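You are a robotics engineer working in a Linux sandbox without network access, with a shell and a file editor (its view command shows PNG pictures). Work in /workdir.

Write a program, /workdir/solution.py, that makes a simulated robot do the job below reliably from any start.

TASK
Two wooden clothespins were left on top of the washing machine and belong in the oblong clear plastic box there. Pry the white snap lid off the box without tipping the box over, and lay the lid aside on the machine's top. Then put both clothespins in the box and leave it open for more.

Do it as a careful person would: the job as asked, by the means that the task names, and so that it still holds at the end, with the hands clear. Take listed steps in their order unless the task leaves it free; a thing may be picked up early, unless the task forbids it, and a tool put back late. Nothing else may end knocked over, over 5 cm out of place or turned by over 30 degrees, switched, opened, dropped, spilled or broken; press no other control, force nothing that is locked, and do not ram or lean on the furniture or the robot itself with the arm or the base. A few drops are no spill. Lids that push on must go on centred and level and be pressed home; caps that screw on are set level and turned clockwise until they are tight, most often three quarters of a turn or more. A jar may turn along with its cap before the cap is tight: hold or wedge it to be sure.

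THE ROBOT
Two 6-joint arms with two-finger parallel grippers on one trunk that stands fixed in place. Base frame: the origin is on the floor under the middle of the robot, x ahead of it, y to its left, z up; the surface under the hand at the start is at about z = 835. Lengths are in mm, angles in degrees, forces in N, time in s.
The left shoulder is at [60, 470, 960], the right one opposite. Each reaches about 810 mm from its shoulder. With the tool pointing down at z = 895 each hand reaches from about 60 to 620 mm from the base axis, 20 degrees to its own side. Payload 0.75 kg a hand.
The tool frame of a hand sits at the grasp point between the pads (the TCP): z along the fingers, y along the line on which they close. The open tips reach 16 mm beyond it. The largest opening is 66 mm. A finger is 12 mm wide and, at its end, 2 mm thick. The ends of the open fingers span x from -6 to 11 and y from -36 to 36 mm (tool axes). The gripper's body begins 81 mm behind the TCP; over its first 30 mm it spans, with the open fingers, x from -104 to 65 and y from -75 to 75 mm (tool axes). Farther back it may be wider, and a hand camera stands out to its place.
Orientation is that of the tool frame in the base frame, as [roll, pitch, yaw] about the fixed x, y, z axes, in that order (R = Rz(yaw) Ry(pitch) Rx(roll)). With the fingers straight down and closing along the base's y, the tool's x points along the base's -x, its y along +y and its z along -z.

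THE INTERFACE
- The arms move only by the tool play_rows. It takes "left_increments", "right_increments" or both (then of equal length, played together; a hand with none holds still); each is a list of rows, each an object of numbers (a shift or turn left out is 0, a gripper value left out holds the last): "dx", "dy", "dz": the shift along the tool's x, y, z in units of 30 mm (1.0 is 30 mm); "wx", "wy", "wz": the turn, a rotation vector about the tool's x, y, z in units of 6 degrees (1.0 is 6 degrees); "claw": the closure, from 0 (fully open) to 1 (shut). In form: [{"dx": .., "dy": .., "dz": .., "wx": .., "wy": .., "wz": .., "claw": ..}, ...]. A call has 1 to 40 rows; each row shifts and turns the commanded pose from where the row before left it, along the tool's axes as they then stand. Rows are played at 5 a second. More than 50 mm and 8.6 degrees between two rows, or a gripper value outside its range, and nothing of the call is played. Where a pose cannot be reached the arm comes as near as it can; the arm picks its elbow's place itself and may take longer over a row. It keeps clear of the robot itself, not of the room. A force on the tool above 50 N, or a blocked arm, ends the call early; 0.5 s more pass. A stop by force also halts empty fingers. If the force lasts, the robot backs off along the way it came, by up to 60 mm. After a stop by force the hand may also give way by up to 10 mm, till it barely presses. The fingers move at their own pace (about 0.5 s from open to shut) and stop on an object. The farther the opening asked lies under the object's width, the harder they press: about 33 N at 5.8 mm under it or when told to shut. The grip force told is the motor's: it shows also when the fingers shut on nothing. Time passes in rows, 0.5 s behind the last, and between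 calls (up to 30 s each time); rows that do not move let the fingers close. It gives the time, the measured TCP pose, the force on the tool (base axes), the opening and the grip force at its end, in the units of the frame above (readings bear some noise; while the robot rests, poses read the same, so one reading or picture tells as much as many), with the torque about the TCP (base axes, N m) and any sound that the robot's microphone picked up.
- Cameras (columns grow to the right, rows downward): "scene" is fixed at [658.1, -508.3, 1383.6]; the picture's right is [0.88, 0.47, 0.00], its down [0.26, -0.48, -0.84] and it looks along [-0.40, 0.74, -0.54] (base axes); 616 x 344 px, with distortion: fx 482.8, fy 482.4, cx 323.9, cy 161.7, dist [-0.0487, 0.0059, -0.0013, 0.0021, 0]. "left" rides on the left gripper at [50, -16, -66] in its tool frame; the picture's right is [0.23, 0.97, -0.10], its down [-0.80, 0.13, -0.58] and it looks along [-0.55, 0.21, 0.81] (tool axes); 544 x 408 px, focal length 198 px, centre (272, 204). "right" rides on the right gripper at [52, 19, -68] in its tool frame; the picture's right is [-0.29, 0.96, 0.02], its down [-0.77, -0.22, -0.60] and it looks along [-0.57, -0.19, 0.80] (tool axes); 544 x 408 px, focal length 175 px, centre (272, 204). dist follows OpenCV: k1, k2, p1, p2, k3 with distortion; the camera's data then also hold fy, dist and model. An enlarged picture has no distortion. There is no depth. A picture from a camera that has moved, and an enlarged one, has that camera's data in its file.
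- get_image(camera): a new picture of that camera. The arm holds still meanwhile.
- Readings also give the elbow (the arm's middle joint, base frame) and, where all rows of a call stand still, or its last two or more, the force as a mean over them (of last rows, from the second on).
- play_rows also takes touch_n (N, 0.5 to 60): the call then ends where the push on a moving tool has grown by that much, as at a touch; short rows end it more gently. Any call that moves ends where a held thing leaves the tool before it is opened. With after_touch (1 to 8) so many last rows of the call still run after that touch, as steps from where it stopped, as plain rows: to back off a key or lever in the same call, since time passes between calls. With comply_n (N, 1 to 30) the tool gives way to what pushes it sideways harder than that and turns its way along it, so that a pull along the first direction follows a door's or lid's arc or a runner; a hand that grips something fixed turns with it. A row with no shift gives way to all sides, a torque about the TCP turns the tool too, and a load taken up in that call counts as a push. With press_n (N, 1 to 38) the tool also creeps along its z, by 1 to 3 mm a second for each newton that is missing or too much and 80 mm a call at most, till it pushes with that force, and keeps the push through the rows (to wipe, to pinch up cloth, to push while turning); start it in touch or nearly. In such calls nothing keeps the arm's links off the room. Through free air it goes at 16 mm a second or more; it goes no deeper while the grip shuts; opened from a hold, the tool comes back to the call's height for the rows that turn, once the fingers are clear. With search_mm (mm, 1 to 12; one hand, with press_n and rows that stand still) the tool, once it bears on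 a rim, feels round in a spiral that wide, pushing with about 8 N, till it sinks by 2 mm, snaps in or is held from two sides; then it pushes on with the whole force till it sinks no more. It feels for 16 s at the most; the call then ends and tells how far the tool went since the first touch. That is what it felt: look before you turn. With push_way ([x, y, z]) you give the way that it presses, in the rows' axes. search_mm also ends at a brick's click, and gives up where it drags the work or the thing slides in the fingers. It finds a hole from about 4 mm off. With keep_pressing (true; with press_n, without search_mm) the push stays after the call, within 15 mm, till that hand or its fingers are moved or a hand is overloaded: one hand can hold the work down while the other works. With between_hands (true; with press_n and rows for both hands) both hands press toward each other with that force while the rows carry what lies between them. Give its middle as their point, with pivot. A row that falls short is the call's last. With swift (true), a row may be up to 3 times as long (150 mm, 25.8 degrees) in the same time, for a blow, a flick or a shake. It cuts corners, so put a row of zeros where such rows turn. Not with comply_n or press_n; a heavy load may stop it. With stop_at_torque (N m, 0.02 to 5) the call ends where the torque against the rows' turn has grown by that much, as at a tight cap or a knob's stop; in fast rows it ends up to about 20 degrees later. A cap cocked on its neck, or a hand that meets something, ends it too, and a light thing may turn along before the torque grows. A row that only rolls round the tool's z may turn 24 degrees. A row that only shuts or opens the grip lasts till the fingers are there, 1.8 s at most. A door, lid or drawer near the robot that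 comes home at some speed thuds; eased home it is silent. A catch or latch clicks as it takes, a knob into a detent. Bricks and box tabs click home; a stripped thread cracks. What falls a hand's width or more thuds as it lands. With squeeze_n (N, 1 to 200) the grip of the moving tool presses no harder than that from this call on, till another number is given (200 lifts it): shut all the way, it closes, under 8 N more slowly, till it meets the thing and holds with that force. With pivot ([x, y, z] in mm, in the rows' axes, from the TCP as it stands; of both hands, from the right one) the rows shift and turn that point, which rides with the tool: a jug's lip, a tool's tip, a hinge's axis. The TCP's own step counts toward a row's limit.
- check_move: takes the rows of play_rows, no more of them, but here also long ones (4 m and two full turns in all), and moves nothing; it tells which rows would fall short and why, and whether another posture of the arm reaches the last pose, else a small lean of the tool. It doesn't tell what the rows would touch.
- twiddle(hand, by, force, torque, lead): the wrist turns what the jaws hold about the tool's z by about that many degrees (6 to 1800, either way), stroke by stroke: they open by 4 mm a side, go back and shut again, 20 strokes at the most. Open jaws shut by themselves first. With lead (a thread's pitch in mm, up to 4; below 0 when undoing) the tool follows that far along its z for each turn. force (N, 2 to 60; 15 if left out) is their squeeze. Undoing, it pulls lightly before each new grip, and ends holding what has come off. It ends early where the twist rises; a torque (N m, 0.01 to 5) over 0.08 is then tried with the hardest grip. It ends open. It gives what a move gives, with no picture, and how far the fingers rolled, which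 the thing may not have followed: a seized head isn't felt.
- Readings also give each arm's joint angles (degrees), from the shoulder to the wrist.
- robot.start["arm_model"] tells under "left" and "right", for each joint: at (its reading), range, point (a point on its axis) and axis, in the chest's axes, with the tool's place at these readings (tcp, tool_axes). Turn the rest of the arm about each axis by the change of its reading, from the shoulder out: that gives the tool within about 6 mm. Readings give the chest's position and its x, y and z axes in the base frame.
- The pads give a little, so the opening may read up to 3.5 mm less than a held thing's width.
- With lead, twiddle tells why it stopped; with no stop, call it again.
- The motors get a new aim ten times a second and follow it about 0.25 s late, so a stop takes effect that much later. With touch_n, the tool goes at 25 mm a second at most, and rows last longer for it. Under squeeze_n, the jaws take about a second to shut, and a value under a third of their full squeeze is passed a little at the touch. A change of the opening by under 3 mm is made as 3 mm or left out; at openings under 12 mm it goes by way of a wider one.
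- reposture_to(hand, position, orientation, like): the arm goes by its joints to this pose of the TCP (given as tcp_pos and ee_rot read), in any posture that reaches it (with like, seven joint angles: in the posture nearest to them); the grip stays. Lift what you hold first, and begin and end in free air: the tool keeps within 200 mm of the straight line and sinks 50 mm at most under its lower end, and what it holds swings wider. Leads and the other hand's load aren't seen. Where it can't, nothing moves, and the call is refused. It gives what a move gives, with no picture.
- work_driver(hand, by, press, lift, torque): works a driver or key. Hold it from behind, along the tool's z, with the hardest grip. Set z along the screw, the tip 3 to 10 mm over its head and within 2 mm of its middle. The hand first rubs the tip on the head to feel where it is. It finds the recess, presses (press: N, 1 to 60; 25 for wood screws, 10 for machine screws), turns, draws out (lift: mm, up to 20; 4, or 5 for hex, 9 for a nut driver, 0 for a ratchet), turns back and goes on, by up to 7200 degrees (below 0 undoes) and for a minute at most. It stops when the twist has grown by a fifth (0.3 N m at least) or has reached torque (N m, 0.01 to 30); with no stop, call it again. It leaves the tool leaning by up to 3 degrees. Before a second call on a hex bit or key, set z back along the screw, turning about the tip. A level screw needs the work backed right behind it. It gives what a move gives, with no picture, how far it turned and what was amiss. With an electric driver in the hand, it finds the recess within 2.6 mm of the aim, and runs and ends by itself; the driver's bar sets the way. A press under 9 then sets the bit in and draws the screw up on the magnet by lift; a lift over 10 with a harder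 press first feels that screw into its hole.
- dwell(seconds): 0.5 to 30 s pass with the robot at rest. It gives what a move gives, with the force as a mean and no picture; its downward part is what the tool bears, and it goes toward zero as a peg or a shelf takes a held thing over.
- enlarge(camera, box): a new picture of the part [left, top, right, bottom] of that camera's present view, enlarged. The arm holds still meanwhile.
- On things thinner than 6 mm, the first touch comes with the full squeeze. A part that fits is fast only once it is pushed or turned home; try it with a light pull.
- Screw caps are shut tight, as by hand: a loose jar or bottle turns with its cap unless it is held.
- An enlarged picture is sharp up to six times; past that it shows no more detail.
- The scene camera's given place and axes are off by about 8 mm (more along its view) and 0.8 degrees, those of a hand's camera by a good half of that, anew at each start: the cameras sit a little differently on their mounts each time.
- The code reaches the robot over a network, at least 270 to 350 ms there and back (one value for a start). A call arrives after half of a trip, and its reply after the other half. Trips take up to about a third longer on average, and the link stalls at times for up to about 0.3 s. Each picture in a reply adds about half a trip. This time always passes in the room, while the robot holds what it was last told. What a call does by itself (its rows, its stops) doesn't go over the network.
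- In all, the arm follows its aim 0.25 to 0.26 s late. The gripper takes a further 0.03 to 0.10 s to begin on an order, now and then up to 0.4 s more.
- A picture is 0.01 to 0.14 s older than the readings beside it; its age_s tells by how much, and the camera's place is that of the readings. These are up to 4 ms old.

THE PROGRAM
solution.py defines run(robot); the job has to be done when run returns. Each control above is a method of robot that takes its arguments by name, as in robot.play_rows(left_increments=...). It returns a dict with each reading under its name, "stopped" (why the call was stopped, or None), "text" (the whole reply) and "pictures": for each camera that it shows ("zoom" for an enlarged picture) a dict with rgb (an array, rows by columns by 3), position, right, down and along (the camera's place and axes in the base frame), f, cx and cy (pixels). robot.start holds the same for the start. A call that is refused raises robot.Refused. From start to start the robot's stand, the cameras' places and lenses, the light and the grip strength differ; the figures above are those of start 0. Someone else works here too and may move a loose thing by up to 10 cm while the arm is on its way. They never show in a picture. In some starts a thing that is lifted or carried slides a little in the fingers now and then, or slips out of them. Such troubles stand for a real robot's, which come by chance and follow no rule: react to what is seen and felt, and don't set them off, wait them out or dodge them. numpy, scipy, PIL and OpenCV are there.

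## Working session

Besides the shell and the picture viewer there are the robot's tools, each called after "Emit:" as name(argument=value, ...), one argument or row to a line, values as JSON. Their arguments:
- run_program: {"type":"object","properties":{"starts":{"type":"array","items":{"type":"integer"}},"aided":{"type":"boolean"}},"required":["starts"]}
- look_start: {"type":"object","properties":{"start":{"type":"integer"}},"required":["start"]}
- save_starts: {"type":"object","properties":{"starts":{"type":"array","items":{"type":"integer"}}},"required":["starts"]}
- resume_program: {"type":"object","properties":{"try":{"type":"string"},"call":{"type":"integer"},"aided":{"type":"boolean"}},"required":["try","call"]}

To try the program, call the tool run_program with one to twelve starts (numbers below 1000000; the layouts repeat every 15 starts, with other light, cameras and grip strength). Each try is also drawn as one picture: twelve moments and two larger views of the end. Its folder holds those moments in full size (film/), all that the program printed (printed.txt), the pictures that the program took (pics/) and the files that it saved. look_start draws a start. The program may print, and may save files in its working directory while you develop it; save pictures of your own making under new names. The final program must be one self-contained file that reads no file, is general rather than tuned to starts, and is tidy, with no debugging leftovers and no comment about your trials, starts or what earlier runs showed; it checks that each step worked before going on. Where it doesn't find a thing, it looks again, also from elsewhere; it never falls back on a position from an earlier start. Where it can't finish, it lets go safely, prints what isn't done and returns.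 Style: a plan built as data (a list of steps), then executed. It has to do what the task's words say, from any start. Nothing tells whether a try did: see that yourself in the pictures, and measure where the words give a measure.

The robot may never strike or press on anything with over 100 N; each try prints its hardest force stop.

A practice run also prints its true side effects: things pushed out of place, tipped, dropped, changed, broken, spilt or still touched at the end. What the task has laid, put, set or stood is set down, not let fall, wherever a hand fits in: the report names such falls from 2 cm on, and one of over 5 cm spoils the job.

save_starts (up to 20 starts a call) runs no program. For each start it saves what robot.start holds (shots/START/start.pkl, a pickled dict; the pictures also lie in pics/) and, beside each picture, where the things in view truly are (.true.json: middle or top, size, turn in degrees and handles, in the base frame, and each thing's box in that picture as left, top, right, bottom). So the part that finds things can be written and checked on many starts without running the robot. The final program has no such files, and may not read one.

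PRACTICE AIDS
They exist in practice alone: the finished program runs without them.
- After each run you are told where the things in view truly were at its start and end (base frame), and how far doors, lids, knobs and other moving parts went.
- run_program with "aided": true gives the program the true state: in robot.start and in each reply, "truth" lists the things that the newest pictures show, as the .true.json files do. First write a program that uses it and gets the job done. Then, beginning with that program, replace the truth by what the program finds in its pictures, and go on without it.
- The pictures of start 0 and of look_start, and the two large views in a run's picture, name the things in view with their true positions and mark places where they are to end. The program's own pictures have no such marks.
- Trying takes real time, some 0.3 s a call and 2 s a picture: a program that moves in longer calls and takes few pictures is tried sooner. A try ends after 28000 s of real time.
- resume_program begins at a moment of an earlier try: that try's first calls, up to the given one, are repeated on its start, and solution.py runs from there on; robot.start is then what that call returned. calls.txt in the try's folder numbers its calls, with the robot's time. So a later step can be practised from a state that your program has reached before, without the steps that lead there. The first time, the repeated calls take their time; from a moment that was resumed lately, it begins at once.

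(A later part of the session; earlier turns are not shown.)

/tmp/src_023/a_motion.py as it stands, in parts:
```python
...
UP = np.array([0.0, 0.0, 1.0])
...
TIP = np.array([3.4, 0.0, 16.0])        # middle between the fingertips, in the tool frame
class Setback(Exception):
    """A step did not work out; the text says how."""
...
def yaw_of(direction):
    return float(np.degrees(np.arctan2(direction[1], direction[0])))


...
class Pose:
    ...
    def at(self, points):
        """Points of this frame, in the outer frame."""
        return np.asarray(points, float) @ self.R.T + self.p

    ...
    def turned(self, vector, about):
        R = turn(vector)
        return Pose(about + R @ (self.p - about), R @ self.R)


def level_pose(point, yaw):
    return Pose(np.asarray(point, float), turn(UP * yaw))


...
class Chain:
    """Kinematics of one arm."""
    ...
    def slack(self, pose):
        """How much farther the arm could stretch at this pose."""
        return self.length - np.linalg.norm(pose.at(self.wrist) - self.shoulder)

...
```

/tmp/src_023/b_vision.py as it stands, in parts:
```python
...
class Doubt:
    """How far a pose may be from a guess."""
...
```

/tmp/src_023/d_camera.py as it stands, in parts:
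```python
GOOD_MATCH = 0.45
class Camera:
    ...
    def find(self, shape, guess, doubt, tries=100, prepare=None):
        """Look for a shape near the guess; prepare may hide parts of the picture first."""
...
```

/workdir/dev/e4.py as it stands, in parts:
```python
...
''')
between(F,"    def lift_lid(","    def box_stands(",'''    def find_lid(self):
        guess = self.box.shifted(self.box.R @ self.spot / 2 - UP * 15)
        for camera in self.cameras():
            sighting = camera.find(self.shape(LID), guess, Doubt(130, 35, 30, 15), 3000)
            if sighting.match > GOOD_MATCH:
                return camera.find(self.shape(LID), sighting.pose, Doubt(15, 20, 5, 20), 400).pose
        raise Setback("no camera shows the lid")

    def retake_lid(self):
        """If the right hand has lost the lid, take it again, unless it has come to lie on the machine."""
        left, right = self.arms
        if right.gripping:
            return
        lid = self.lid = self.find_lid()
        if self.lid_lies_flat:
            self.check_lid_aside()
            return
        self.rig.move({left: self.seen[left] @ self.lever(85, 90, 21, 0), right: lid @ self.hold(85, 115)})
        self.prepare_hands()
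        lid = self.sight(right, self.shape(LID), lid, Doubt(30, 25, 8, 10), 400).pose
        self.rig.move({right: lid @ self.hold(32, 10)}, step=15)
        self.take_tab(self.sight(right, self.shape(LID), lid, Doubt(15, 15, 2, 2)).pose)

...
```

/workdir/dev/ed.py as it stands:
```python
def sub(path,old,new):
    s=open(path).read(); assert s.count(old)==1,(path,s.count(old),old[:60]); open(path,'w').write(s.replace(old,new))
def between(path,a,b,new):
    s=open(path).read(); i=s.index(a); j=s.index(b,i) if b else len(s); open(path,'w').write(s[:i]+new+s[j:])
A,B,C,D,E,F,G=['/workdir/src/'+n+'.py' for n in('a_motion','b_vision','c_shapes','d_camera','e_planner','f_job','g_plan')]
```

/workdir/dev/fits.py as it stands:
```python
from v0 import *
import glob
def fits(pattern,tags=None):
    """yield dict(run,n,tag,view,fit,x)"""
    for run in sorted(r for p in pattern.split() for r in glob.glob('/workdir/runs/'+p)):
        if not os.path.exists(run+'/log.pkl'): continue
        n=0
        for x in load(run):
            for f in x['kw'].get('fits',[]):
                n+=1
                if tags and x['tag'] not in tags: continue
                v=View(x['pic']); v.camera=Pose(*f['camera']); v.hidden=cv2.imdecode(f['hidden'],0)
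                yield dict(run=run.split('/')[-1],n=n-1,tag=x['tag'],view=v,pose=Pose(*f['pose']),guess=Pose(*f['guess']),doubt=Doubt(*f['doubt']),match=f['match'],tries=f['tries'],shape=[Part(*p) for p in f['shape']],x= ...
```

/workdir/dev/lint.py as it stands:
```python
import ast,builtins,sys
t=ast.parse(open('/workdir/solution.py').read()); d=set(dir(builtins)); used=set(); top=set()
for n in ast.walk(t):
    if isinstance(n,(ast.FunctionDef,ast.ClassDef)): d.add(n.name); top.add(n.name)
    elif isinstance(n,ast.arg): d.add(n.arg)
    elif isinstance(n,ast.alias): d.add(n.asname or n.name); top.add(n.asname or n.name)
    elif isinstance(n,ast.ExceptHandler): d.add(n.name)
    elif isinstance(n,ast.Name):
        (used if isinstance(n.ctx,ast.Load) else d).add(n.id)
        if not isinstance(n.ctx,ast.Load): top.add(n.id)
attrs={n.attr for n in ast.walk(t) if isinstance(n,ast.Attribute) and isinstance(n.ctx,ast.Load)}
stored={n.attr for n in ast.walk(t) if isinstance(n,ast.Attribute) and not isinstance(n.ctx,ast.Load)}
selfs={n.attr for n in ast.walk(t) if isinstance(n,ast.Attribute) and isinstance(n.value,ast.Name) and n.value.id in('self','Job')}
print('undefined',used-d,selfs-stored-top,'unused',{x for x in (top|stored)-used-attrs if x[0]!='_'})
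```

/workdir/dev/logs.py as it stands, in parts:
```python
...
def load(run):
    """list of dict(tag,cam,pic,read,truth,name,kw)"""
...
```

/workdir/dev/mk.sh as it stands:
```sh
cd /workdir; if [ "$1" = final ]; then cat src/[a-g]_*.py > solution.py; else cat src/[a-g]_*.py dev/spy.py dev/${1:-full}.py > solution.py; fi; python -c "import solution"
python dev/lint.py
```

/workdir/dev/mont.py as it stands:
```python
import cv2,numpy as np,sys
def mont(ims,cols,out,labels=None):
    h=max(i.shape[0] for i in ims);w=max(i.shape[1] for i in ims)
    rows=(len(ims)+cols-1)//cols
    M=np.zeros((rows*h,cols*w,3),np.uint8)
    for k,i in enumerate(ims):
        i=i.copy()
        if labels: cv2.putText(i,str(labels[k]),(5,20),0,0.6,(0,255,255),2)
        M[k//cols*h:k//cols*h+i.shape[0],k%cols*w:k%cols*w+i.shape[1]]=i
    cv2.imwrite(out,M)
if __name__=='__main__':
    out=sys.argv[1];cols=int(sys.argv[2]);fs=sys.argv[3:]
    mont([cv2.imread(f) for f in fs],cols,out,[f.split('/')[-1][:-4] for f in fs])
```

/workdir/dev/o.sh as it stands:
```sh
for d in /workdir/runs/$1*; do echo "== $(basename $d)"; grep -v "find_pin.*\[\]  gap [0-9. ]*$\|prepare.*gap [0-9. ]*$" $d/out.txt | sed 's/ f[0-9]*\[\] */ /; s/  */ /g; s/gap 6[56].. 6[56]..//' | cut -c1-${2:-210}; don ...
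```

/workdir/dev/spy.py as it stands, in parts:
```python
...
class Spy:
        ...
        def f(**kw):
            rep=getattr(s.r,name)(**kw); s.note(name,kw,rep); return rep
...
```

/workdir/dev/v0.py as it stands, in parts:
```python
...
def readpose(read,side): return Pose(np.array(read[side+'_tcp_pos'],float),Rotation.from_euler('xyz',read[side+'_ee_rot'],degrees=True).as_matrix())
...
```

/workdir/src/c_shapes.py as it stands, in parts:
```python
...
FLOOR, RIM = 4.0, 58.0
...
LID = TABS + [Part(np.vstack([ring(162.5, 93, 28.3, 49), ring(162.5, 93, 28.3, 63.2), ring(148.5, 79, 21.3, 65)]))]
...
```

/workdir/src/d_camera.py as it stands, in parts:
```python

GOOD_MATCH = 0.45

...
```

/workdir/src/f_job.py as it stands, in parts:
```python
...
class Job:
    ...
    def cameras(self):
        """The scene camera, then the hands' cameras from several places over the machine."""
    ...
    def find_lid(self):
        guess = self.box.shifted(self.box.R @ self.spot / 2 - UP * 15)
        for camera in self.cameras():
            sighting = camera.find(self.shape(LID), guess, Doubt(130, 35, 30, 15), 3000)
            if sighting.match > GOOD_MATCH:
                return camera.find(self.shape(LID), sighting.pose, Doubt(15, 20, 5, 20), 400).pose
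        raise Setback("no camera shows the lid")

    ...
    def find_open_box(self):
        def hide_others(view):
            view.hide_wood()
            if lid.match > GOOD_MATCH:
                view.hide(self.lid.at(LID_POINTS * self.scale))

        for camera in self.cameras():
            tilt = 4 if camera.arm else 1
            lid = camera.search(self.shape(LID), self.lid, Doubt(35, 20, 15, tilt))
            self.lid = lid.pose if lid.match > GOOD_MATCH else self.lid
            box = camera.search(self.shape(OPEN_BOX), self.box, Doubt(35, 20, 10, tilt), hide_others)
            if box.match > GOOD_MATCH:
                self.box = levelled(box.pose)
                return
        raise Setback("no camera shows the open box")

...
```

Emit:
run_program(
  starts=[0,16,19,5],
  aided=true,
)

```text
start 0: the program ran to its end; ended at 282 s after 128 calls; force stops 0; side effects: none; picture: runs/024_start0/film.png
truly, at the start (base frame, mm): food box middle [416.0, -8.0, 877.0], turned 96.0 degrees; wooden clothespin middle [438.0, 168.0, 854.0], turned 96.0 degrees; wooden clothespin middle [534.0, 173.0, 854.0], turned -161.0 degrees; lid middle [416.0, -8.0, 906.0], turned 96.0 degrees; washing machine program dial middle [290.0, 4.0, 773.0], turned to -0.0 degrees (shut 0.0, open 315.0); washing machine power button middle [314.0, -149.0, 757.0], slid to -0.0 (shut 0.0, open 2.0); washing machine soap drawer middle [362.0, 193.0, 766.0], slid to 0.0 (shut 0.0, open 200.0); washing machine start button middle [325.0, -254.0, 757.0], slid to -0.0 (shut 0.0, open 2.0)
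truly, at the end (base frame, mm): food box middle [415.0, -3.0, 877.0], turned 101.0 degrees; wooden clothespin middle [417.0, -15.0, 858.0], turned 101.0 degrees; food box top [415.0, -3.0, 851.0], turned 101.0 degrees; wooden clothespin middle [418.0, -13.0, 872.0], turned 101.0 degrees; washing machine start button middle [325.0, -254.0, 757.0], slid to -0.0 (shut 0.0, open 2.0); washing machine soap drawer middle [362.0, 193.0, 766.0], slid to 0.0 (shut 0.0, open 200.0); washing machine power button middle [314.0, -149.0, 757.0], slid to -0.0 (shut 0.0, open 2.0); washing machine program dial middle [290.0, 4.0, 773.0], turned to -0.0 degrees (shut 0.0, open 315.0); lid middle [555.0, -93.0, 865.0], turned 96.0 degrees
truly, parts that move: washing machine program dial turns from 0 (shut) to 315 (open) degrees: -0 at the start, -0 to -0 on the way, -0 at the end; washing machine power button slides from 0 (shut) to 2 (open) mm: -0 at the start, -0 to -0 on the way, -0 at the end; washing machine soap drawer slides from 0 (shut) to 200 (open) mm: 0 at the start, 0 to 0 on the way, 0 at the end; washing machine start button slides from 0 (shut) to 2 (open) mm: -0 at the start, -0 to -0 on the way, -0 at the end; tumble dryer start button slides from 0 (shut) to 2 (open) mm: -0 at the start, -0 to -0 on the way, -0 at the end; hot tap turns from 0 (shut) to 85 (open) degrees: 0 at the start, 0 to 0 on the way, 0 at the end
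Could not lay the lid aside: the fingers do not hold the tab.
Could not lay the clothespin in the box: the fingers do not hold the clothespin.
Done: the lid lies aside and both clothespins are in the box.

start 16: the program ran to its end; ended at 225 s after 103 calls; force stops 0; side effects: none; picture: runs/024_start16/film.png
truly, at the start (base frame, mm): food box middle [438.0, -64.0, 872.0], turned 93.0 degrees; wooden clothespin middle [470.0, 110.0, 850.0], turned 93.0 degrees; wooden clothespin middle [559.0, 108.0, 850.0], turned -176.0 degrees; lid middle [438.0, -64.0, 900.0], turned 93.0 degrees; washing machine power button middle [329.0, -199.0, 753.0], slid to -0.0 (shut 0.0, open 2.0); washing machine program dial middle [313.0, -45.0, 769.0], turned to -0.0 degrees (shut 0.0, open 315.0); washing machine soap drawer middle [395.0, 140.0, 762.0], slid to 0.0 (shut 0.0, open 200.0); washing machine start button middle [334.0, -304.0, 753.0], slid to -0.0 (shut 0.0, open 2.0); tumble dryer start button middle [283.0, 324.0, 753.0], slid to -0.0 (shut 0.0, open 2.0)
truly, at the end (base frame, mm): food box middle [440.0, -66.0, 872.0], turned 92.0 degrees; wooden clothespin middle [440.0, -15.0, 884.0], turned 141.0 degrees; food box top [440.0, -66.0, 847.0], turned 92.0 degrees; wooden clothespin middle [438.0, -75.0, 853.0], turned 93.0 degrees; washing machine power button middle [329.0, -199.0, 753.0], slid to -0.0 (shut 0.0, open 2.0); washing machine start button middle [334.0, -304.0, 753.0], slid to -0.0 (shut 0.0, open 2.0); washing machine soap drawer middle [395.0, 140.0, 762.0], slid to 0.0 (shut 0.0, open 200.0); lid middle [517.0, -103.0, 879.0], turned 72.0 degrees; washing machine program dial middle [313.0, -45.0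, 769.0], turned to -0.0 degrees (shut 0.0, open 315.0)
truly, parts that move: washing machine power button slides from 0 (shut) to 2 (open) mm: -0 at the start, -0 to -0 on the way, -0 at the end; washing machine program dial turns from 0 (shut) to 315 (open) degrees: -0 at the start, -0 to -0 on the way, -0 at the end; washing machine soap drawer slides from 0 (shut) to 200 (open) mm: 0 at the start, 0 to 0 on the way, 0 at the end; washing machine start button slides from 0 (shut) to 2 (open) mm: -0 at the start, -0 to -0 on the way, -0 at the end; tumble dryer start button slides from 0 (shut) to 2 (open) mm: -0 at the start, -0 to -0 on the way, -0 at the end
Could not lay the lid aside: the fingers do not hold the tab.
Could not lay the clothespin in the box: the fingers do not hold the clothespin.
Done: the lid lies aside and both clothespins are in the box.

start 19: the program ran to its end; ended at 328 s after 136 calls; force stops 0; side effects: none; picture: runs/024_start19/film.png
truly, at the start (base frame, mm): food box middle [402.0, -52.0, 873.0], turned 85.0 degrees; wooden clothespin middle [458.0, 116.0, 851.0], turned 85.0 degrees; wooden clothespin middle [538.0, 118.0, 851.0], turned 178.0 degrees; lid middle [402.0, -52.0, 900.0], turned 85.0 degrees; washing machine program dial middle [281.0, -15.0, 771.0], turned to -0.0 degrees (shut 0.0, open 315.0); washing machine power button middle [274.0, -170.0, 755.0], slid to -0.0 (shut 0.0, open 2.0); washing machine soap drawer middle [389.0, 156.0, 764.0], slid to 0.0 (shut 0.0, open 200.0); washing machine start button middle [264.0, -275.0, 755.0], slid to -0.0 (shut 0.0, open 2.0)
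truly, at the end (base frame, mm): food box middle [397.0, -43.0, 873.0], turned 84.0 degrees; wooden clothespin middle [396.0, -47.0, 855.0], turned 86.0 degrees; food box top [397.0, -43.0, 848.0], turned 84.0 degrees; wooden clothespin middle [394.0, -50.0, 868.0], turned 86.0 degrees; washing machine start button middle [264.0, -275.0, 755.0], slid to -0.0 (shut 0.0, open 2.0); washing machine power button middle [274.0, -170.0, 755.0], slid to -0.0 (shut 0.0, open 2.0); washing machine soap drawer middle [389.0, 156.0, 764.0], slid to 0.0 (shut 0.0, open 200.0); lid middle [509.0, -144.0, 862.0], turned 89.0 degrees; washing machine program dial middle [281.0, -15.0, 771.0], turned to -0.0 degrees (shut 0.0, open 315.0)
truly, parts that move: washing machine program dial turns from 0 (shut) to 315 (open) degrees: -0 at the start, -0 to -0 on the way, -0 at the end; washing machine power button slides from 0 (shut) to 2 (open) mm: -0 at the start, -0 to -0 on the way, -0 at the end; washing machine soap drawer slides from 0 (shut) to 200 (open) mm: 0 at the start, 0 to 0 on the way, 0 at the end; washing machine start button slides from 0 (shut) to 2 (open) mm: -0 at the start, -0 to -0 on the way, -0 at the end; hot tap turns from 0 (shut) to 85 (open) degrees: 0 at the start, 0 to 0 on the way, 0 at the end; washing machine door turns from 0 (shut) to 130 (open) degrees: 0 at the start, 0 to 0 on the way, 0 at the end
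Could not lay the lid aside: the fingers do not hold the tab.
Could not have the lid in hand: the fingers do not hold the tab.
Could not have the lid in hand: the fingers do not hold the tab.
Could not lay the clothespin in the box: the fingers do not hold the clothespin.
Done: the lid lies aside and both clothespins are in the box.

start 5: the program ran to its end; ended at 320 s after 164 calls; force stops 0; side effects: none; picture: runs/024_start5/film.png
truly, at the start (base frame, mm): food box middle [466.0, -48.0, 873.0], turned 91.0 degrees; wooden clothespin middle [502.0, 125.0, 851.0], turned 91.0 degrees; wooden clothespin middle [598.0, 135.0, 851.0], turned -159.0 degrees; lid middle [466.0, -48.0, 900.0], turned 91.0 degrees; washing machine program dial middle [341.0, -25.0, 771.0], turned to -0.0 degrees (shut 0.0, open 315.0); washing machine power button middle [352.0, -180.0, 755.0], slid to -0.0 (shut 0.0, open 2.0); washing machine soap drawer middle [429.0, 157.0, 764.0], slid to 0.0 (shut 0.0, open 200.0); washing machine start button middle [354.0, -285.0, 755.0], slid to -0.0 (shut 0.0, open 2.0)
truly, at the end (base frame, mm): food box middle [458.0, -50.0, 873.0], turned 92.0 degrees; wooden clothespin middle [455.0, -57.0, 855.0], turned 95.0 degrees; food box top [458.0, -50.0, 849.0], turned 92.0 degrees; wooden clothespin middle [475.0, -56.0, 855.0], turned 90.0 degrees; washing machine start button middle [354.0, -285.0, 755.0], slid to -0.0 (shut 0.0, open 2.0); washing machine power button middle [352.0, -180.0, 755.0], slid to -0.0 (shut 0.0, open 2.0); washing machine soap drawer middle [429.0, 157.0, 764.0], slid to 0.0 (shut 0.0, open 200.0); washing machine program dial middle [341.0, -25.0, 771.0], turned to -0.0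 degrees (shut 0.0, open 315.0); lid middle [557.0, -88.0, 862.0], turned 86.0 degrees
truly, parts that move: washing machine program dial turns from 0 (shut) to 315 (open) degrees: -0 at the start, -0 to -0 on the way, -0 at the end; washing machine power button slides from 0 (shut) to 2 (open) mm: -0 at the start, -0 to -0 on the way, -0 at the end; washing machine soap drawer slides from 0 (shut) to 200 (open) mm: 0 at the start, 0 to 0 on the way, 0 at the end; washing machine start button slides from 0 (shut) to 2 (open) mm: -0 at the start, -0 to -0 on the way, -0 at the end; tumble dryer start button slides from 0 (shut) to 2 (open) mm: -0 at the start, -0 to -0 on the way, -0 at the end
Could not lay the lid aside: the fingers do not hold the tab.
Could not lay the clothespin in the box: the fingers do not hold the clothespin.
Done: the lid lies aside and both clothespins are in the box.
```

```bash
cd /workdir; for s in 16 19; do sh dev/o.sh 024_start$s 200 | grep "lay_lid\|retake\|lift\|!!\|find_pin\|check_pin" | cut -d' ' -f3- | cut -c1-150; done; python dev/mont.py /tmp/m.png 3 $(ls runs/024_start16/fit*.jpg | sed -n '12p') $(ls runs/024_start19/fit*.jpg | sed -n '12p;14p')
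```

```text
retake_lid gap 66.0 46.5 
lift_lid f8[0.51, 0.86] box_s=1.0 slope=8.0 gap 66.0 46.5 box[438,-65,872]y92t0 lid[439,-74,944]y92t8 
lay_lid_aside gap 66.0 0.0 box[439,-65,872]y93t0 lid[518,-103,879]y72t40 !! the fingers do not hold the tab
retake_lid f10[0.45, 0.74, 0.7, 0.26, 0.36, 0.5, 0.45] gap 66.0 6.8 
find_pin gap 66.0 6.8 
stow_pin gap 0.0 6.8 box[439,-65,872]y93t0 pin[451,8,907]y92t0 pin[559,108,850]y-176t0 !! the fingers do not hold the clothespin
find_pin gap 5.3 6.8 
check_pin_in_box wood_=1.84 gap 66.0 6.8 
find_pin wood_=1.46 gap 66.0 6.8 
retake_lid gap 65.9 45.9 
lift_lid f8[0.58, 0.78] box_s=1.0 slope=7.0 gap 65.9 45.9 box[403,-51,873]y85t0 lid[401,-62,942]y85t7 
lay_lid_aside gap 65.9 0.0 box[402,-51,873]y85t0 lid[468,-97,880]y73t40 !! the fingers do not hold the tab
retake_lid f10[0.45, 0.61, 0.56, 0.55, 0.64] gap 65.9 0.0 box[402,-51,873]y85t0 lid[478,-87,880]y83t40 !! the fingers do not hold the tab
retake_lid f15[0.84, 0.85, 0.79, 0.74] gap 65.9 0.0 box[402,-51,873]y85t0 lid[477,-72,880]y77t40 !! the fingers do not hold the tab
retake_lid f19[0.8, 0.85, 0.76, 0.7] gap 65.9 45.5 
lift_lid f23[0.61, 0.72] box_s=1.0 slope=12.0 gap 65.9 45.5 box[397,-43,873]y84t0 lid[496,-80,910]y75t43 
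lay_lid_aside  box[397,-43,873]y84t0 lid[509,-144,862]y89t0 
find_pin  
stow_pin gap 0.0 65.5 ['thud'] box[397,-43,873]y84t0 pin[396,-45,855]y85t0 pin[538,118,851]y178t0 !! the fingers do not hold the clothespin
find_pin gap 7.0 65.5 
check_pin_in_box wood_=1.09  
find_pin wood_=1.6  
```

View /tmp/m.png

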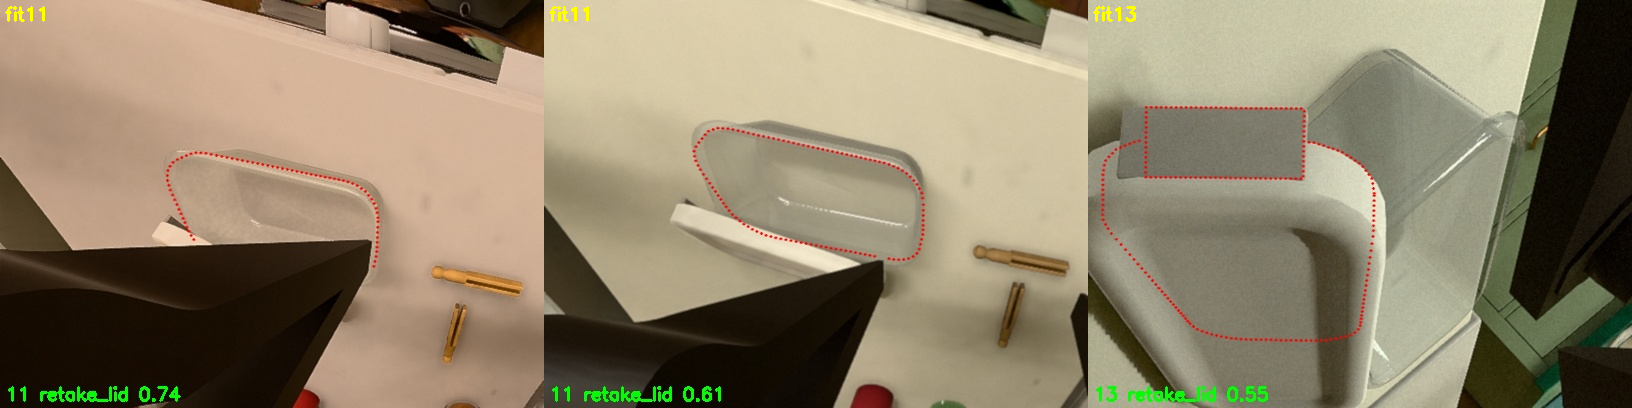

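```bash
cd /workdir/dev && cat > e5.py <<'E'
from ed import *
between(F,"    def find_lid(","    def retake_lid(",'''    def find_lid(self):
        """A lid that has slipped may lie on the box, lie on the machine or lean between the two."""
        shape, middle = self.shape(LID), np.array([0, 0, RIM])
        level = level_pose(self.spot / 2 - UP * 20, 0)
        guesses = [self.box @ level.turned([roll, 0, 0], level.at(middle)) for roll in (0, -38 * np.sign(self.spot[1]))]
        for camera in self.cameras():
            rough = max((camera.find(shape, guess, Doubt(100, 35, 30, 10), 2500) for guess in guesses),
                        key=lambda sighting: sighting.match)
            sighting = camera.find(shape, rough.pose, Doubt(15, 20, 5, 15), 400)
            if min(rough.match + 0.1, sighting.match) > SURE_MATCH:
                return sighting.pose
        raise Setback("no camera shows the lid")

''')
sub(D,"GOOD_MATCH = 0.45","GOOD_MATCH, SURE_MATCH = 0.45, 0.65")
sub(F,"if lid.match > GOOD_MATCH:\n","if lid.match > SURE_MATCH:\n")
sub(F,"lid.pose if lid.match > GOOD_MATCH","lid.pose if lid.match > SURE_MATCH")
E
python e5.py; cd ..; sh dev/mk.sh
```

```text
undefined set() set() unused {'time', 'thing'}
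```

Emit:
run_program(
  starts=[101,102,103,104,105,106,107,108],
)

```text
start 101: the program ran to its end; ended at 419 s after 183 calls; force stops 0; side effects: none; picture: runs/025_start101/film.png
truly, at the start (base frame, mm): food box middle [451.0, -56.0, 883.0], turned 96.0 degrees; wooden clothespin middle [472.0, 119.0, 861.0], turned 96.0 degrees; wooden clothespin middle [545.0, 130.0, 861.0], turned -173.0 degrees; lid middle [451.0, -56.0, 911.0], turned 96.0 degrees; washing machine program dial middle [324.0, -45.0, 780.0], turned to -0.0 degrees (shut 0.0, open 315.0); washing machine soap drawer middle [396.0, 144.0, 774.0], slid to 0.0 (shut 0.0, open 200.0); washing machine power button middle [349.0, -198.0, 764.0], slid to -0.0 (shut 0.0, open 2.0); washing machine start button middle [361.0, -303.0, 764.0], slid to -0.0 (shut 0.0, open 2.0)
truly, at the end (base frame, mm): food box middle [423.0, -76.0, 883.0], turned 92.0 degrees; wooden clothespin middle [443.0, -79.0, 865.0], turned 86.0 degrees; food box top [423.0, -76.0, 858.0], turned 92.0 degrees; wooden clothespin middle [423.0, -83.0, 865.0], turned 92.0 degrees; washing machine power button middle [349.0, -198.0, 764.0], slid to -0.0 (shut 0.0, open 2.0); washing machine start button middle [361.0, -303.0, 764.0], slid to -0.0 (shut 0.0, open 2.0); washing machine soap drawer middle [396.0, 144.0, 774.0], slid to 0.0 (shut 0.0, open 200.0); washing machine program dial middle [324.0, -45.0, 780.0], turned to -0.0 degrees (shut 0.0, open 315.0); lid middle [584.0, -94.0, 872.0], turned 96.0 degrees; tumble dryer program dial middle [236.0, 579.0, 780.0], turned to -0.0 degrees (shut 0.0, open 315.0)
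truly, parts that move: washing machine program dial turns from 0 (shut) to 315 (open) degrees: -0 at the start, -0 to -0 on the way, -0 at the end; washing machine soap drawer slides from 0 (shut) to 200 (open) mm: 0 at the start, 0 to 0 on the way, 0 at the end; washing machine power button slides from 0 (shut) to 2 (open) mm: -0 at the start, -0 to -0 on the way, -0 at the end; washing machine start button slides from 0 (shut) to 2 (open) mm: -0 at the start, -0 to -0 on the way, -0 at the end; tumble dryer program dial turns from 0 (shut) to 315 (open) degrees: -0 at the start, -0 to -0 on the way, -0 at the end
Could not lay the clothespin in the box: the box's near end is not in view.
Could not lay the clothespin in the box: the box's near end is not in view.
Could not lay the clothespin in the box: the box's near end is not in view.
Could not lay the clothespin in the box: the right hand's camera does not see it where it was.
Done: the lid lies aside and both clothespins are in the box.

start 102: the program ran to its end; ended at 282 s after 140 calls; force stops 0; side effects: none; picture: runs/025_start102/film.png
truly, at the start (base frame, mm): food box middle [480.0, -64.0, 880.0], turned 93.0 degrees; wooden clothespin middle [510.0, 111.0, 858.0], turned 93.0 degrees; wooden clothespin middle [605.0, 119.0, 858.0], turned -166.0 degrees; lid middle [480.0, -64.0, 908.0], turned 93.0 degrees; washing machine program dial middle [355.0, -46.0, 778.0], turned to -0.0 degrees (shut 0.0, open 315.0); washing machine power button middle [372.0, -200.0, 762.0], slid to -0.0 (shut 0.0, open 2.0); washing machine start button middle [378.0, -305.0, 762.0], slid to -0.0 (shut 0.0, open 2.0); washing machine soap drawer middle [436.0, 140.0, 771.0], slid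 to 0.0 (shut 0.0, open 200.0); tumble dryer start button middle [321.0, 323.0, 762.0], slid to -0.0 (shut 0.0, open 2.0)
truly, at the end (base frame, mm): food box middle [484.0, -58.0, 880.0], turned 87.0 degrees; wooden clothespin middle [504.0, -70.0, 862.0], turned 83.0 degrees; food box top [484.0, -58.0, 855.0], turned 87.0 degrees; wooden clothespin middle [472.0, -50.0, 862.0], turned 77.0 degrees; tumble dryer start button middle [321.0, 323.0, 762.0], slid to -0.0 (shut 0.0, open 2.0); washing machine power button middle [372.0, -200.0, 762.0], slid to -0.0 (shut 0.0, open 2.0); washing machine start button middle [378.0, -305.0, 762.0], slid to -0.0 (shut 0.0, open 2.0); tumble dryer power button middle [315.0, 428.0, 762.0], slid to -0.0 (shut 0.0, open 2.0); washing machine program dial middle [355.0, -46.0, 778.0], turned to -0.0 degrees (shut 0.0, open 315.0); washing machine soap drawer middle [436.0, 140.0, 771.0], slid to 0.0 (shut 0.0, open 200.0)
truly, parts that move: washing machine program dial turns from 0 (shut) to 315 (open) degrees: -0 at the start, -0 to -0 on the way, -0 at the end; washing machine power button slides from 0 (shut) to 2 (open) mm: -0 at the start, -0 to -0 on the way, -0 at the end; washing machine start button slides from 0 (shut) to 2 (open) mm: -0 at the start, -0 to -0 on the way, -0 at the end; washing machine soap drawer slides from 0 (shut) to 200 (open) mm: 0 at the start, 0 to 0 on the way, 0 at the end; tumble dryer start button slides from 0 (shut) to 2 (open) mm: -0 at the start, -0 to -0 on the way, -0 at the end; tumble dryer power button slides from 0 (shut) to 2 (open) mm: -0 at the start, -0 to -0 on the way, -0 at the end
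Could not pick the clothespin up: a move ended early (stopped in row 10 (left hand): the held thing left the tool; the commanded pose is now the measured one).
Could not set the fingers down around the clothespin: the hand's camera does not see it where it was.
Done: the lid lies aside and both clothespins are in the box.

start 103: the program ran to its end; ended at 359 s after 147 calls; force stops 0; side effects: none; picture: runs/025_start103/film.png
truly, at the start (base frame, mm): food box middle [461.0, -64.0, 875.0], turned 96.0 degrees; wooden clothespin middle [482.0, 112.0, 853.0], turned 96.0 degrees; wooden clothespin middle [580.0, 114.0, 853.0], turned 173.0 degrees; lid middle [461.0, -64.0, 903.0], turned 96.0 degrees; washing machine program dial middle [335.0, -53.0, 773.0], turned to -0.0 degrees (shut 0.0, open 315.0); washing machine soap drawer middle [405.0, 136.0, 766.0], slid to 0.0 (shut 0.0, open 200.0); washing machine power button middle [360.0, -206.0, 757.0], slid to -0.0 (shut 0.0, open 2.0); tumble dryer start button middle [281.0, 313.0, 757.0], slid to -0.0 (shut 0.0, open 2.0)
truly, at the end (base frame, mm): food box middle [459.0, -63.0, 875.0], turned 97.0 degrees; wooden clothespin middle [491.0, 115.0, 853.0], turned 93.0 degrees; food box top [459.0, -63.0, 850.0], turned 97.0 degrees; wooden clothespin middle [581.0, 119.0, 853.0], turned 169.0 degrees; washing machine power button middle [360.0, -206.0, 757.0], slid to -0.0 (shut 0.0, open 2.0); washing machine soap drawer middle [405.0, 136.0, 766.0], slid to 0.0 (shut 0.0, open 200.0); washing machine program dial middle [335.0, -53.0, 773.0], turned to -0.0 degrees (shut 0.0, open 315.0); tumble dryer program dial middle [244.0, 571.0, 773.0], turned to -0.0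 degrees (shut 0.0, open 315.0)
truly, parts that move: washing machine program dial turns from 0 (shut) to 315 (open) degrees: -0 at the start, -0 to -0 on the way, -0 at the end; washing machine soap drawer slides from 0 (shut) to 200 (open) mm: 0 at the start, 0 to 0 on the way, 0 at the end; washing machine power button slides from 0 (shut) to 2 (open) mm: -0 at the start, -0 to -0 on the way, -0 at the end; tumble dryer start button slides from 0 (shut) to 2 (open) mm: -0 at the start, -0 to -0 on the way, -0 at the end; washing machine start button slides from 0 (shut) to 2 (open) mm: -0 at the start, -0 to -0 on the way, -0 at the end; washing machine drum turns from 0 (shut) to 120 (open) degrees: -0 at the start, -0 to -0 on the way, -0 at the end; tumble dryer program dial turns from 0 (shut) to 315 (open) degrees: -0 at the start, -0 to -0 on the way, -0 at the end
Could not lay the clothespin in the box: the box's near end is not in view.
Could not lay the clothespin in the box: the box's near end is not in view.
Could not lay the clothespin in the box: the box's near end is not in view.
Could not lay the clothespin in the box: the box's near end is not in view.
Could not lay the clothespin in the box: the box's near end is not in view.
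Not done: first clothespin in the box; second clothespin in the box.

start 104: the program ran to its end; ended at 230 s after 108 calls; force stops 0; side effects: none; picture: runs/025_start104/film.png
truly, at the start (base frame, mm): food box middle [477.0, -41.0, 879.0], turned 94.0 degrees; wooden clothespin middle [504.0, 134.0, 857.0], turned 94.0 degrees; wooden clothespin middle [579.0, 147.0, 857.0], turned -180.0 degrees; lid middle [477.0, -41.0, 907.0], turned 94.0 degrees; washing machine program dial middle [351.0, -25.0, 776.0], turned to -0.0 degrees (shut 0.0, open 315.0); washing machine soap drawer middle [429.0, 162.0, 770.0], slid to 0.0 (shut 0.0, open 200.0)
truly, at the end (base frame, mm): food box middle [473.0, -40.0, 879.0], turned 97.0 degrees; wooden clothespin middle [468.0, -52.0, 861.0], turned 96.0 degrees; food box top [473.0, -40.0, 854.0], turned 97.0 degrees; wooden clothespin middle [468.0, -58.0, 874.0], turned 95.0 degrees; washing machine start button middle [378.0, -284.0, 760.0], slid to -0.0 (shut 0.0, open 2.0); washing machine power button middle [370.0, -179.0, 760.0], slid to -0.0 (shut 0.0, open 2.0); washing machine soap drawer middle [429.0, 162.0, 770.0], slid to 0.0 (shut 0.0, open 200.0); washing machine program dial middle [351.0, -25.0, 776.0], turned to -0.0 degrees (shut 0.0, open 315.0)
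truly, parts that move: washing machine program dial turns from 0 (shut) to 315 (open) degrees: -0 at the start, -0 to -0 on the way, -0 at the end; washing machine soap drawer slides from 0 (shut) to 200 (open) mm: 0 at the start, 0 to 0 on the way, 0 at the end; washing machine power button slides from 0 (shut) to 2 (open) mm: -0 at the start, -0 to -0 on the way, -0 at the end; washing machine start button slides from 0 (shut) to 2 (open) mm: -0 at the start, -0 to -0 on the way, -0 at the end
Could not see the clothespin lie in the box: the box shows no more wood than before.
Could not choose a hand and a grip: neither hand reaches it.
Could not choose a hand and a grip: neither hand reaches it.
Could not choose a hand and a grip: neither hand reaches it.
Could not choose a hand and a grip: neither hand reaches it.
Not done: second clothespin in the box.

start 105: the program ran to its end; ended at 203 s after 95 calls; force stops 0; side effects: none; picture: runs/025_start105/film.png
truly, at the start (base frame, mm): food box middle [416.0, -8.0, 877.0], turned 96.0 degrees; wooden clothespin middle [438.0, 168.0, 854.0], turned 96.0 degrees; wooden clothespin middle [534.0, 173.0, 854.0], turned -161.0 degrees; lid middle [416.0, -8.0, 906.0], turned 96.0 degrees; washing machine program dial middle [290.0, 4.0, 773.0], turned to -0.0 degrees (shut 0.0, open 315.0); washing machine soap drawer middle [362.0, 193.0, 766.0], slid to 0.0 (shut 0.0, open 200.0); washing machine power button middle [314.0, -149.0, 757.0], slid to -0.0 (shut 0.0, open 2.0); washing machine start button middle [325.0, -254.0, 757.0], slid to -0.0 (shut 0.0, open 2.0)
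truly, at the end (base frame, mm): food box middle [415.0, -14.0, 877.0], turned 95.0 degrees; wooden clothespin middle [414.0, -10.0, 858.0], turned 95.0 degrees; food box top [415.0, -14.0, 851.0], turned 95.0 degrees; wooden clothespin middle [415.0, -11.0, 871.0], turned 95.0 degrees; washing machine soap drawer middle [362.0, 193.0, 766.0], slid to 0.0 (shut 0.0, open 200.0); washing machine start button middle [325.0, -254.0, 757.0], slid to -0.0 (shut 0.0, open 2.0); washing machine power button middle [314.0, -149.0, 757.0], slid to -0.0 (shut 0.0, open 2.0); washing machine program dial middle [290.0, 4.0, 773.0], turned to -0.0 degrees (shut 0.0, open 315.0); lid middle [547.0, -33.0, 865.0], turned 96.0 degrees
truly, parts that move: washing machine program dial turns from 0 (shut) to 315 (open) degrees: -0 at the start, -0 to -0 on the way, -0 at the end; washing machine soap drawer slides from 0 (shut) to 200 (open) mm: 0 at the start, 0 to 0 on the way, 0 at the end; washing machine power button slides from 0 (shut) to 2 (open) mm: -0 at the start, -0 to -0 on the way, -0 at the end; washing machine start button slides from 0 (shut) to 2 (open) mm: -0 at the start, -0 to -0 on the way, -0 at the end; washing machine door turns from 0 (shut) to 130 (open) degrees: 0 at the start, 0 to 0 on the way, 0 at the end
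Could not set the fingers down around the clothespin: the hand's camera does not see it where it was.
Done: the lid lies aside and both clothespins are in the box.

start 106: the program ran to its end; ended at 197 s after 91 calls; force stops 0; side effects: none; picture: runs/025_start106/film.png
truly, at the start (base frame, mm): food box middle [438.0, -64.0, 872.0], turned 93.0 degrees; wooden clothespin middle [470.0, 110.0, 850.0], turned 93.0 degrees; wooden clothespin middle [559.0, 108.0, 850.0], turned -176.0 degrees; lid middle [438.0, -64.0, 900.0], turned 93.0 degrees; washing machine program dial middle [313.0, -45.0, 769.0], turned to -0.0 degrees (shut 0.0, open 315.0); washing machine soap drawer middle [395.0, 140.0, 762.0], slid to 0.0 (shut 0.0, open 200.0); washing machine power button middle [329.0, -199.0, 753.0], slid to -0.0 (shut 0.0, open 2.0); washing machine start button middle [334.0, -304.0, 753.0], slid to -0.0 (shut 0.0, open 2.0); tumble dryer start button middle [283.0, 324.0, 753.0], slid to -0.0 (shut 0.0, open 2.0)
truly, at the end (base frame, mm): food box middle [438.0, -63.0, 872.0], turned 93.0 degrees; wooden clothespin middle [437.0, -74.0, 853.0], turned 92.0 degrees; food box top [438.0, -63.0, 847.0], turned 93.0 degrees; wooden clothespin middle [435.0, -73.0, 866.0], turned 91.0 degrees; tumble dryer start button middle [283.0, 324.0, 753.0], slid to -0.0 (shut 0.0, open 2.0); washing machine power button middle [329.0, -199.0, 753.0], slid to -0.0 (shut 0.0, open 2.0); washing machine start button middle [334.0, -304.0, 753.0], slid to -0.0 (shut 0.0, open 2.0); washing machine soap drawer middle [395.0, 140.0, 762.0], slid to 0.0 (shut 0.0, open 200.0); tumble dryer power button middle [277.0, 429.0, 753.0],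 slid to -0.0 (shut 0.0, open 2.0); washing machine program dial middle [313.0, -45.0, 769.0], turned to -0.0 degrees (shut 0.0, open 315.0); lid middle [556.0, -117.0, 860.0], turned 93.0 degrees
truly, parts that move: washing machine program dial turns from 0 (shut) to 315 (open) degrees: -0 at the start, -0 to -0 on the way, -0 at the end; washing machine soap drawer slides from 0 (shut) to 200 (open) mm: 0 at the start, 0 to 0 on the way, 0 at the end; washing machine power button slides from 0 (shut) to 2 (open) mm: -0 at the start, -0 to -0 on the way, -0 at the end; washing machine start button slides from 0 (shut) to 2 (open) mm: -0 at the start, -0 to -0 on the way, -0 at the end; tumble dryer start button slides from 0 (shut) to 2 (open) mm: -0 at the start, -0 to -0 on the way, -0 at the end; tumble dryer power button slides from 0 (shut) to 2 (open) mm: -0 at the start, -0 to -0 on the way, -0 at the end
Done: the lid lies aside and both clothespins are in the box.

start 107: the program ran to its end; ended at 415 s after 230 calls; force stops 0; side effects: none; picture: runs/025_start107/film.png
truly, at the start (base frame, mm): food box middle [434.0, -131.0, 887.0], turned 85.0 degrees; wooden clothespin middle [488.0, 38.0, 864.0], turned 85.0 degrees; wooden clothespin middle [573.0, 15.0, 864.0], turned -179.0 degrees; lid middle [434.0, -131.0, 915.0], turned 85.0 degrees; washing machine power button middle [308.0, -251.0, 768.0], slid to -0.0 (shut 0.0, open 2.0); washing machine soap drawer middle [418.0, 77.0, 777.0], slid to 0.0 (shut 0.0, open 200.0); washing machine program dial middle [312.0, -96.0, 784.0], turned to -0.0 degrees (shut 0.0, open 315.0); washing machine start button middle [300.0, -356.0, 768.0], slid to -0.0 (shut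 0.0, open 2.0)
truly, at the end (base frame, mm): food box middle [434.0, -131.0, 887.0], turned 85.0 degrees; wooden clothespin middle [437.0, -127.0, 868.0], turned 86.0 degrees; food box top [434.0, -131.0, 861.0], turned 85.0 degrees; wooden clothespin middle [573.0, 20.0, 864.0], turned 176.0 degrees; washing machine power button middle [308.0, -251.0, 768.0], slid to -0.0 (shut 0.0, open 2.0); washing machine start button middle [300.0, -356.0, 768.0], slid to -0.0 (shut 0.0, open 2.0); washing machine program dial middle [312.0, -96.0, 784.0], turned to -0.0 degrees (shut 0.0, open 315.0); washing machine soap drawer middle [418.0, 77.0, 777.0], slid to 0.0 (shut 0.0, open 200.0); tumble dryer program dial middle [343.0, 534.0, 784.0], turned to -0.0 degrees (shut 0.0, open 315.0)
truly, parts that move: washing machine power button slides from 0 (shut) to 2 (open) mm: -0 at the start, -0 to -0 on the way, -0 at the end; washing machine soap drawer slides from 0 (shut) to 200 (open) mm: 0 at the start, 0 to 0 on the way, 0 at the end; washing machine program dial turns from 0 (shut) to 315 (open) degrees: -0 at the start, -0 to -0 on the way, -0 at the end; washing machine start button slides from 0 (shut) to 2 (open) mm: -0 at the start, -0 to -0 on the way, -0 at the end; tumble dryer start button slides from 0 (shut) to 2 (open) mm: -0 at the start, -0 to -0 on the way, -0 at the end; hot tap turns from 0 (shut) to 85 (open) degrees: 0 at the start, 0 to 0 on the way, 0 at the end; tumble dryer program dial turns from 0 (shut) to 315 (open) degrees: -0 at the start, -0 to -0 on the way, -0 at the end
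Could not pick the clothespin up: the fingers do not hold the clothespin.
Could not pick the clothespin up: the fingers do not hold the clothespin.
Could not pick the clothespin up: the fingers do not hold the clothespin.
Could not pick the clothespin up: the fingers do not hold the clothespin.
Could not pick the clothespin up: the fingers do not hold the clothespin.
Not done: second clothespin in the box.

start 108: the program ran to its end; ended at 370 s after 210 calls; force stops 0; side effects: none; picture: runs/025_start108/film.png
truly, at the start (base frame, mm): food box middle [430.0, -175.0, 885.0], turned 84.0 degrees; wooden clothespin middle [487.0, -8.0, 862.0], turned 84.0 degrees; wooden clothespin middle [584.0, -25.0, 862.0], turned 179.0 degrees; lid middle [430.0, -175.0, 914.0], turned 84.0 degrees; tumble dryer program dial middle [352.0, 491.0, 782.0], turned to -0.0 degrees (shut 0.0, open 315.0); washing machine program dial middle [308.0, -138.0, 782.0], turned to -0.0 degrees (shut 0.0, open 315.0); tumble dryer power button middle [344.0, 336.0, 766.0], slid to -0.0 (shut 0.0, open 2.0); hand towel middle [613.0, 461.0, 867.0], its own corners [[742.0, 346.0, 858.0], [745.0, 354.0, 865.0], [749.0, 361.0, 871.0], [728.0, 347.0, 875.0]], 26% lying open
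truly, at the end (base frame, mm): food box middle [430.0, -171.0, 885.0], turned 83.0 degrees; wooden clothespin middle [426.0, -163.0, 879.0], turned 84.0 degrees; food box top [430.0, -171.0, 859.0], turned 83.0 degrees; wooden clothespin middle [432.0, -163.0, 866.0], turned -102.0 degrees; washing machine power button middle [301.0, -293.0, 766.0], slid to -0.0 (shut 0.0, open 2.0); washing machine program dial middle [308.0, -138.0, 782.0], turned to -0.0 degrees (shut 0.0, open 315.0); tumble dryer start button middle [334.0, 231.0, 766.0], slid to -0.0 (shut 0.0, open 2.0); washing machine start button middle [290.0, -398.0, 766.0], slid to -0.0 (shut 0.0, open 2.0); lid middle [545.0, -247.0, 874.0], turned 83.0 degrees; tumble dryer program dial middle [352.0, 491.0, 782.0], turned to -0.0 degrees (shut 0.0, open 315.0); washing machine soap drawer middle [418.0, 32.0, 775.0], slid to 0.0 (shut 0.0, open 200.0)
truly, parts that move: tumble dryer program dial turns from 0 (shut) to 315 (open) degrees: -0 at the start, -0 to -0 on the way, -0 at the end; washing machine program dial turns from 0 (shut) to 315 (open) degrees: -0 at the start, -0 to -0 on the way, -0 at the end; tumble dryer power button slides from 0 (shut) to 2 (open) mm: -0 at the start, -0 to -0 on the way, -0 at the end; washing machine power button slides from 0 (shut) to 2 (open) mm: -0 at the start, -0 to -0 on the way, -0 at the end; washing machine start button slides from 0 (shut) to 2 (open) mm: -0 at the start, -0 to -0 on the way, -0 at the end; washing machine soap drawer slides from 0 (shut) to 200 (open) mm: 0 at the start, 0 to 0 on the way, 0 at the end; tumble dryer start button slides from 0 (shut) to 2 (open) mm: -0 at the start, -0 to -0 on the way, -0 at the end
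Could not set the fingers down around the clothespin: the fingertips do not land where they should.
Could not set the fingers down around the clothespin: the fingertips do not land where they should.
Done: the lid lies aside and both clothespins are in the box.
```

```bash
cd /workdir; cat > dev/p.sh <<'E'
sh /workdir/dev/o.sh $1 200 | grep "==\|straddle\|pick_pin\|stow\|check_pin\|choose_grip" | sed 's/^#[0-9-]* t[0-9]* //; s/gap [0-9. ]*//; s/box\[[^!]*//; s/_pin//; s/_in_box//; s/choose_grip/|/; s/!!.*/!!/; s/straddle//; s/touch//g' | tr '\n' ' ' | sed 's/== /\n== /g; s/  */ /g'; echo
E
for s in 101 103 107 108; do sh dev/p.sh 025_start$s | cut -c1-620; done
```

```text
== 025_start101 | left 48 30 0 15 f14[101, 124] =5.0 pick overh=27.0 stow f16[0.55, 0.54] check wood_=1.03 | left 48 30 0 22 f20[109, 119] =2.79 pick overh=26.0 stow f22[0.5] !! | left 48 30 0 22 f25[110, 119] =3.0 pick overh=28.0 stow f27[0.49] !! | left 48 30 0 22 f30[109, 82, 118] =2.49 pick overh=27.0 stow f33[0.5] !! | right 57 30 9 10 f36[101, 102] =6.0 pick overh=27.0 stow f38[0.63] !! | left 48 30 0 15 f42[107, 114] =2.49 pick overh=29.0 stow f44[0.49, 0.51] check wood_=1.86 

== 025_start103 | left 48 30 0 15 f14[101, 108] =-0.41 pick overh=21.0 stow f16[0.74] !! | left 48 30 0 15 f19[98, 110] =-0.41 pick overh=22.0 stow f21[0.73] !! | left 48 30 0 15 f24[117, 117] =3.0 pick overh=28.0 stow f26[0.75] !! | left 48 30 0 15 f29[116, 116] =3.0 pick overh=26.0 stow f31[0.76] !! | left 48 30 0 15 f34[98, 108] =-0.41 pick overh=20.0 stow f36[0.74] !! 

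== 025_start107 | right 88 16 9 7 f15[111, 116, 86, 99] =26.0 =-14.0 =-2.2 pick overh=36.0 stow f19[0.71, 0.73] check wood_=0.94 | right 72 16 9 7 f23[112, 113, 93] =18.0 =-9.0 pick !! | right 44 30 7 13 f28[145, 148, 82, 98] =33.0 =4.0 pick !! | right 80 30 38 5 f34[136, 122, 101] =27.0 =-1.5 pick !! | right 72 30 34 6 f39[132, 123, 101, 110] =22.0 =-17.0 =-2.0 pick !! | right 44 30 8 13 f46[145, 148, 125, 101] =14.0 =10.0 =1.3 pick !! 

== 025_start108 | right 88 30 0 7 f16[104, 105, 84, 104, 81] =26.0 =-28.0 =30.0 =-33.0 !! | right 88 30 0 7 f23[103, 105, 83, 104, 83] =26.0 =-29.0 =25.0 =-29.0 !! | right 72 30 1 6 f30[108, 107] =1.81 pick overh=24.0 stow f32[0.65, 0.68] check wood_=0.93 | right 88 30 0 7 f36[104, 105, 83, 104] =25.0 =-28.0 =-1.9 pick overh=24.0 stow f40[0.66, 0.68] check wood_=1.44 
```

```bash
cd /workdir/dev; cat > t1.py <<'E'
from fits import *
for r,k0,k1 in(('108',0,12),('107',0,0)):
  L=pickle.load(open(f'/workdir/runs/025_start{r}/log.pkl','rb')); ch=Chain(L[0][3],'right')
  I=[i for i,l in enumerate(L) if l[2] in('straddle_pin','pick_pin')]
  if r=='107': j=[i for i in I if L[i][2]=='pick_pin' and L[i][3].get('right_finger_gap',9)<3 or L[i][2]=='pick_pin' and L[i][3].get('right_finger_gap',9)>18][0]; I=list(range(j-11,j+1))
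  else: I=I[k0:k1-4]
  for i in I:
    name,kw,tag,d=L[i]
    if name=='play_rows': p=readpose(d,'right'); print(i,p.at(TIP),round(ch.slack(p)),np.round(p.R[2,1:]*100),np.round(d['right_ft_force']),d['right_finger_gap'])
    else: print(i,[(f['pose'][0],round(yaw_of(f['pose'][1][:,0]))) for f in kw.get('fits',[])])
E
python t1.py; cd ../runs;  python ../dev/mont.py /tmp/m.png 3 025_start103/fit16.jpg 025_start101/fit22.jpg 025_start107/fit25.jpg
```

```text
45 [459.1 -62.3 946.8] 3 [  -0. -100.] [-17. -17.  -4.] 66.0
46 [(array([490.2, -14.6, 860.6]), 81)]
47 [484.6 -50.9 899.4] 11 [-14. -99.] [-7. -9.  2.] 66.0
48 [(array([490.3, -11.6, 860.6]), 82)]
49 [484.8 -50.8 899.5] 11 [-14. -99.] [-5. -6.  2.] 30.0
50 [485.7 -41.5 884.6] 6 [-14. -99.] [-21. -24.  -4.] 30.0
51 [487.  -39.7 882.4] 6 [-15. -99.] [-4. -6. -1.] 30.0
52 [481.5 -51.3 918.3] 4 [-13. -99.] [ 0.  2. -8.] 30.0
91 [546.5  15.7 899.8] 9 [ 44. -86.] [-0. -1. -9.] 29.6
92 [547.3  16.2 905.6] 9 [ 44. -86.] [31. 28.  2.] 65.6
93 [(array([564.5,  14. , 877.1]), 2)]
94 [547.3  15.7 908.7] 8 [ 44. -86.] [-7. -6. -9.] 29.6
95 [548.2  16.3 887.9] 13 [ 44. -85.] [30. 29.  1.] 29.6
96 [548.8  16.6 883.3] 15 [ 45. -85.] [10. 11. -3.] 29.6
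97 [549.   16.9 878.8] 16 [ 45. -85.] [14. 14.  4.] 29.6
98 [548.7  15.7 871.1] 18 [ 45. -85.] [16. 15.  3.] 29.6
99 [549.8  16.4 869.2] 19 [ 46. -85.] [10. 10.  4.] 29.6
100 [549.7  16.1 864.7] 20 [ 46. -85.] [-3. -2.  2.] 29.6
101 [551.2  17.3 864.5] 20 [ 46. -84.] [5. 5. 6.] 29.6
102 [551.4  17.7 865.9] 20 [ 47. -84.] [-19. -18.   1.] 0.0
```

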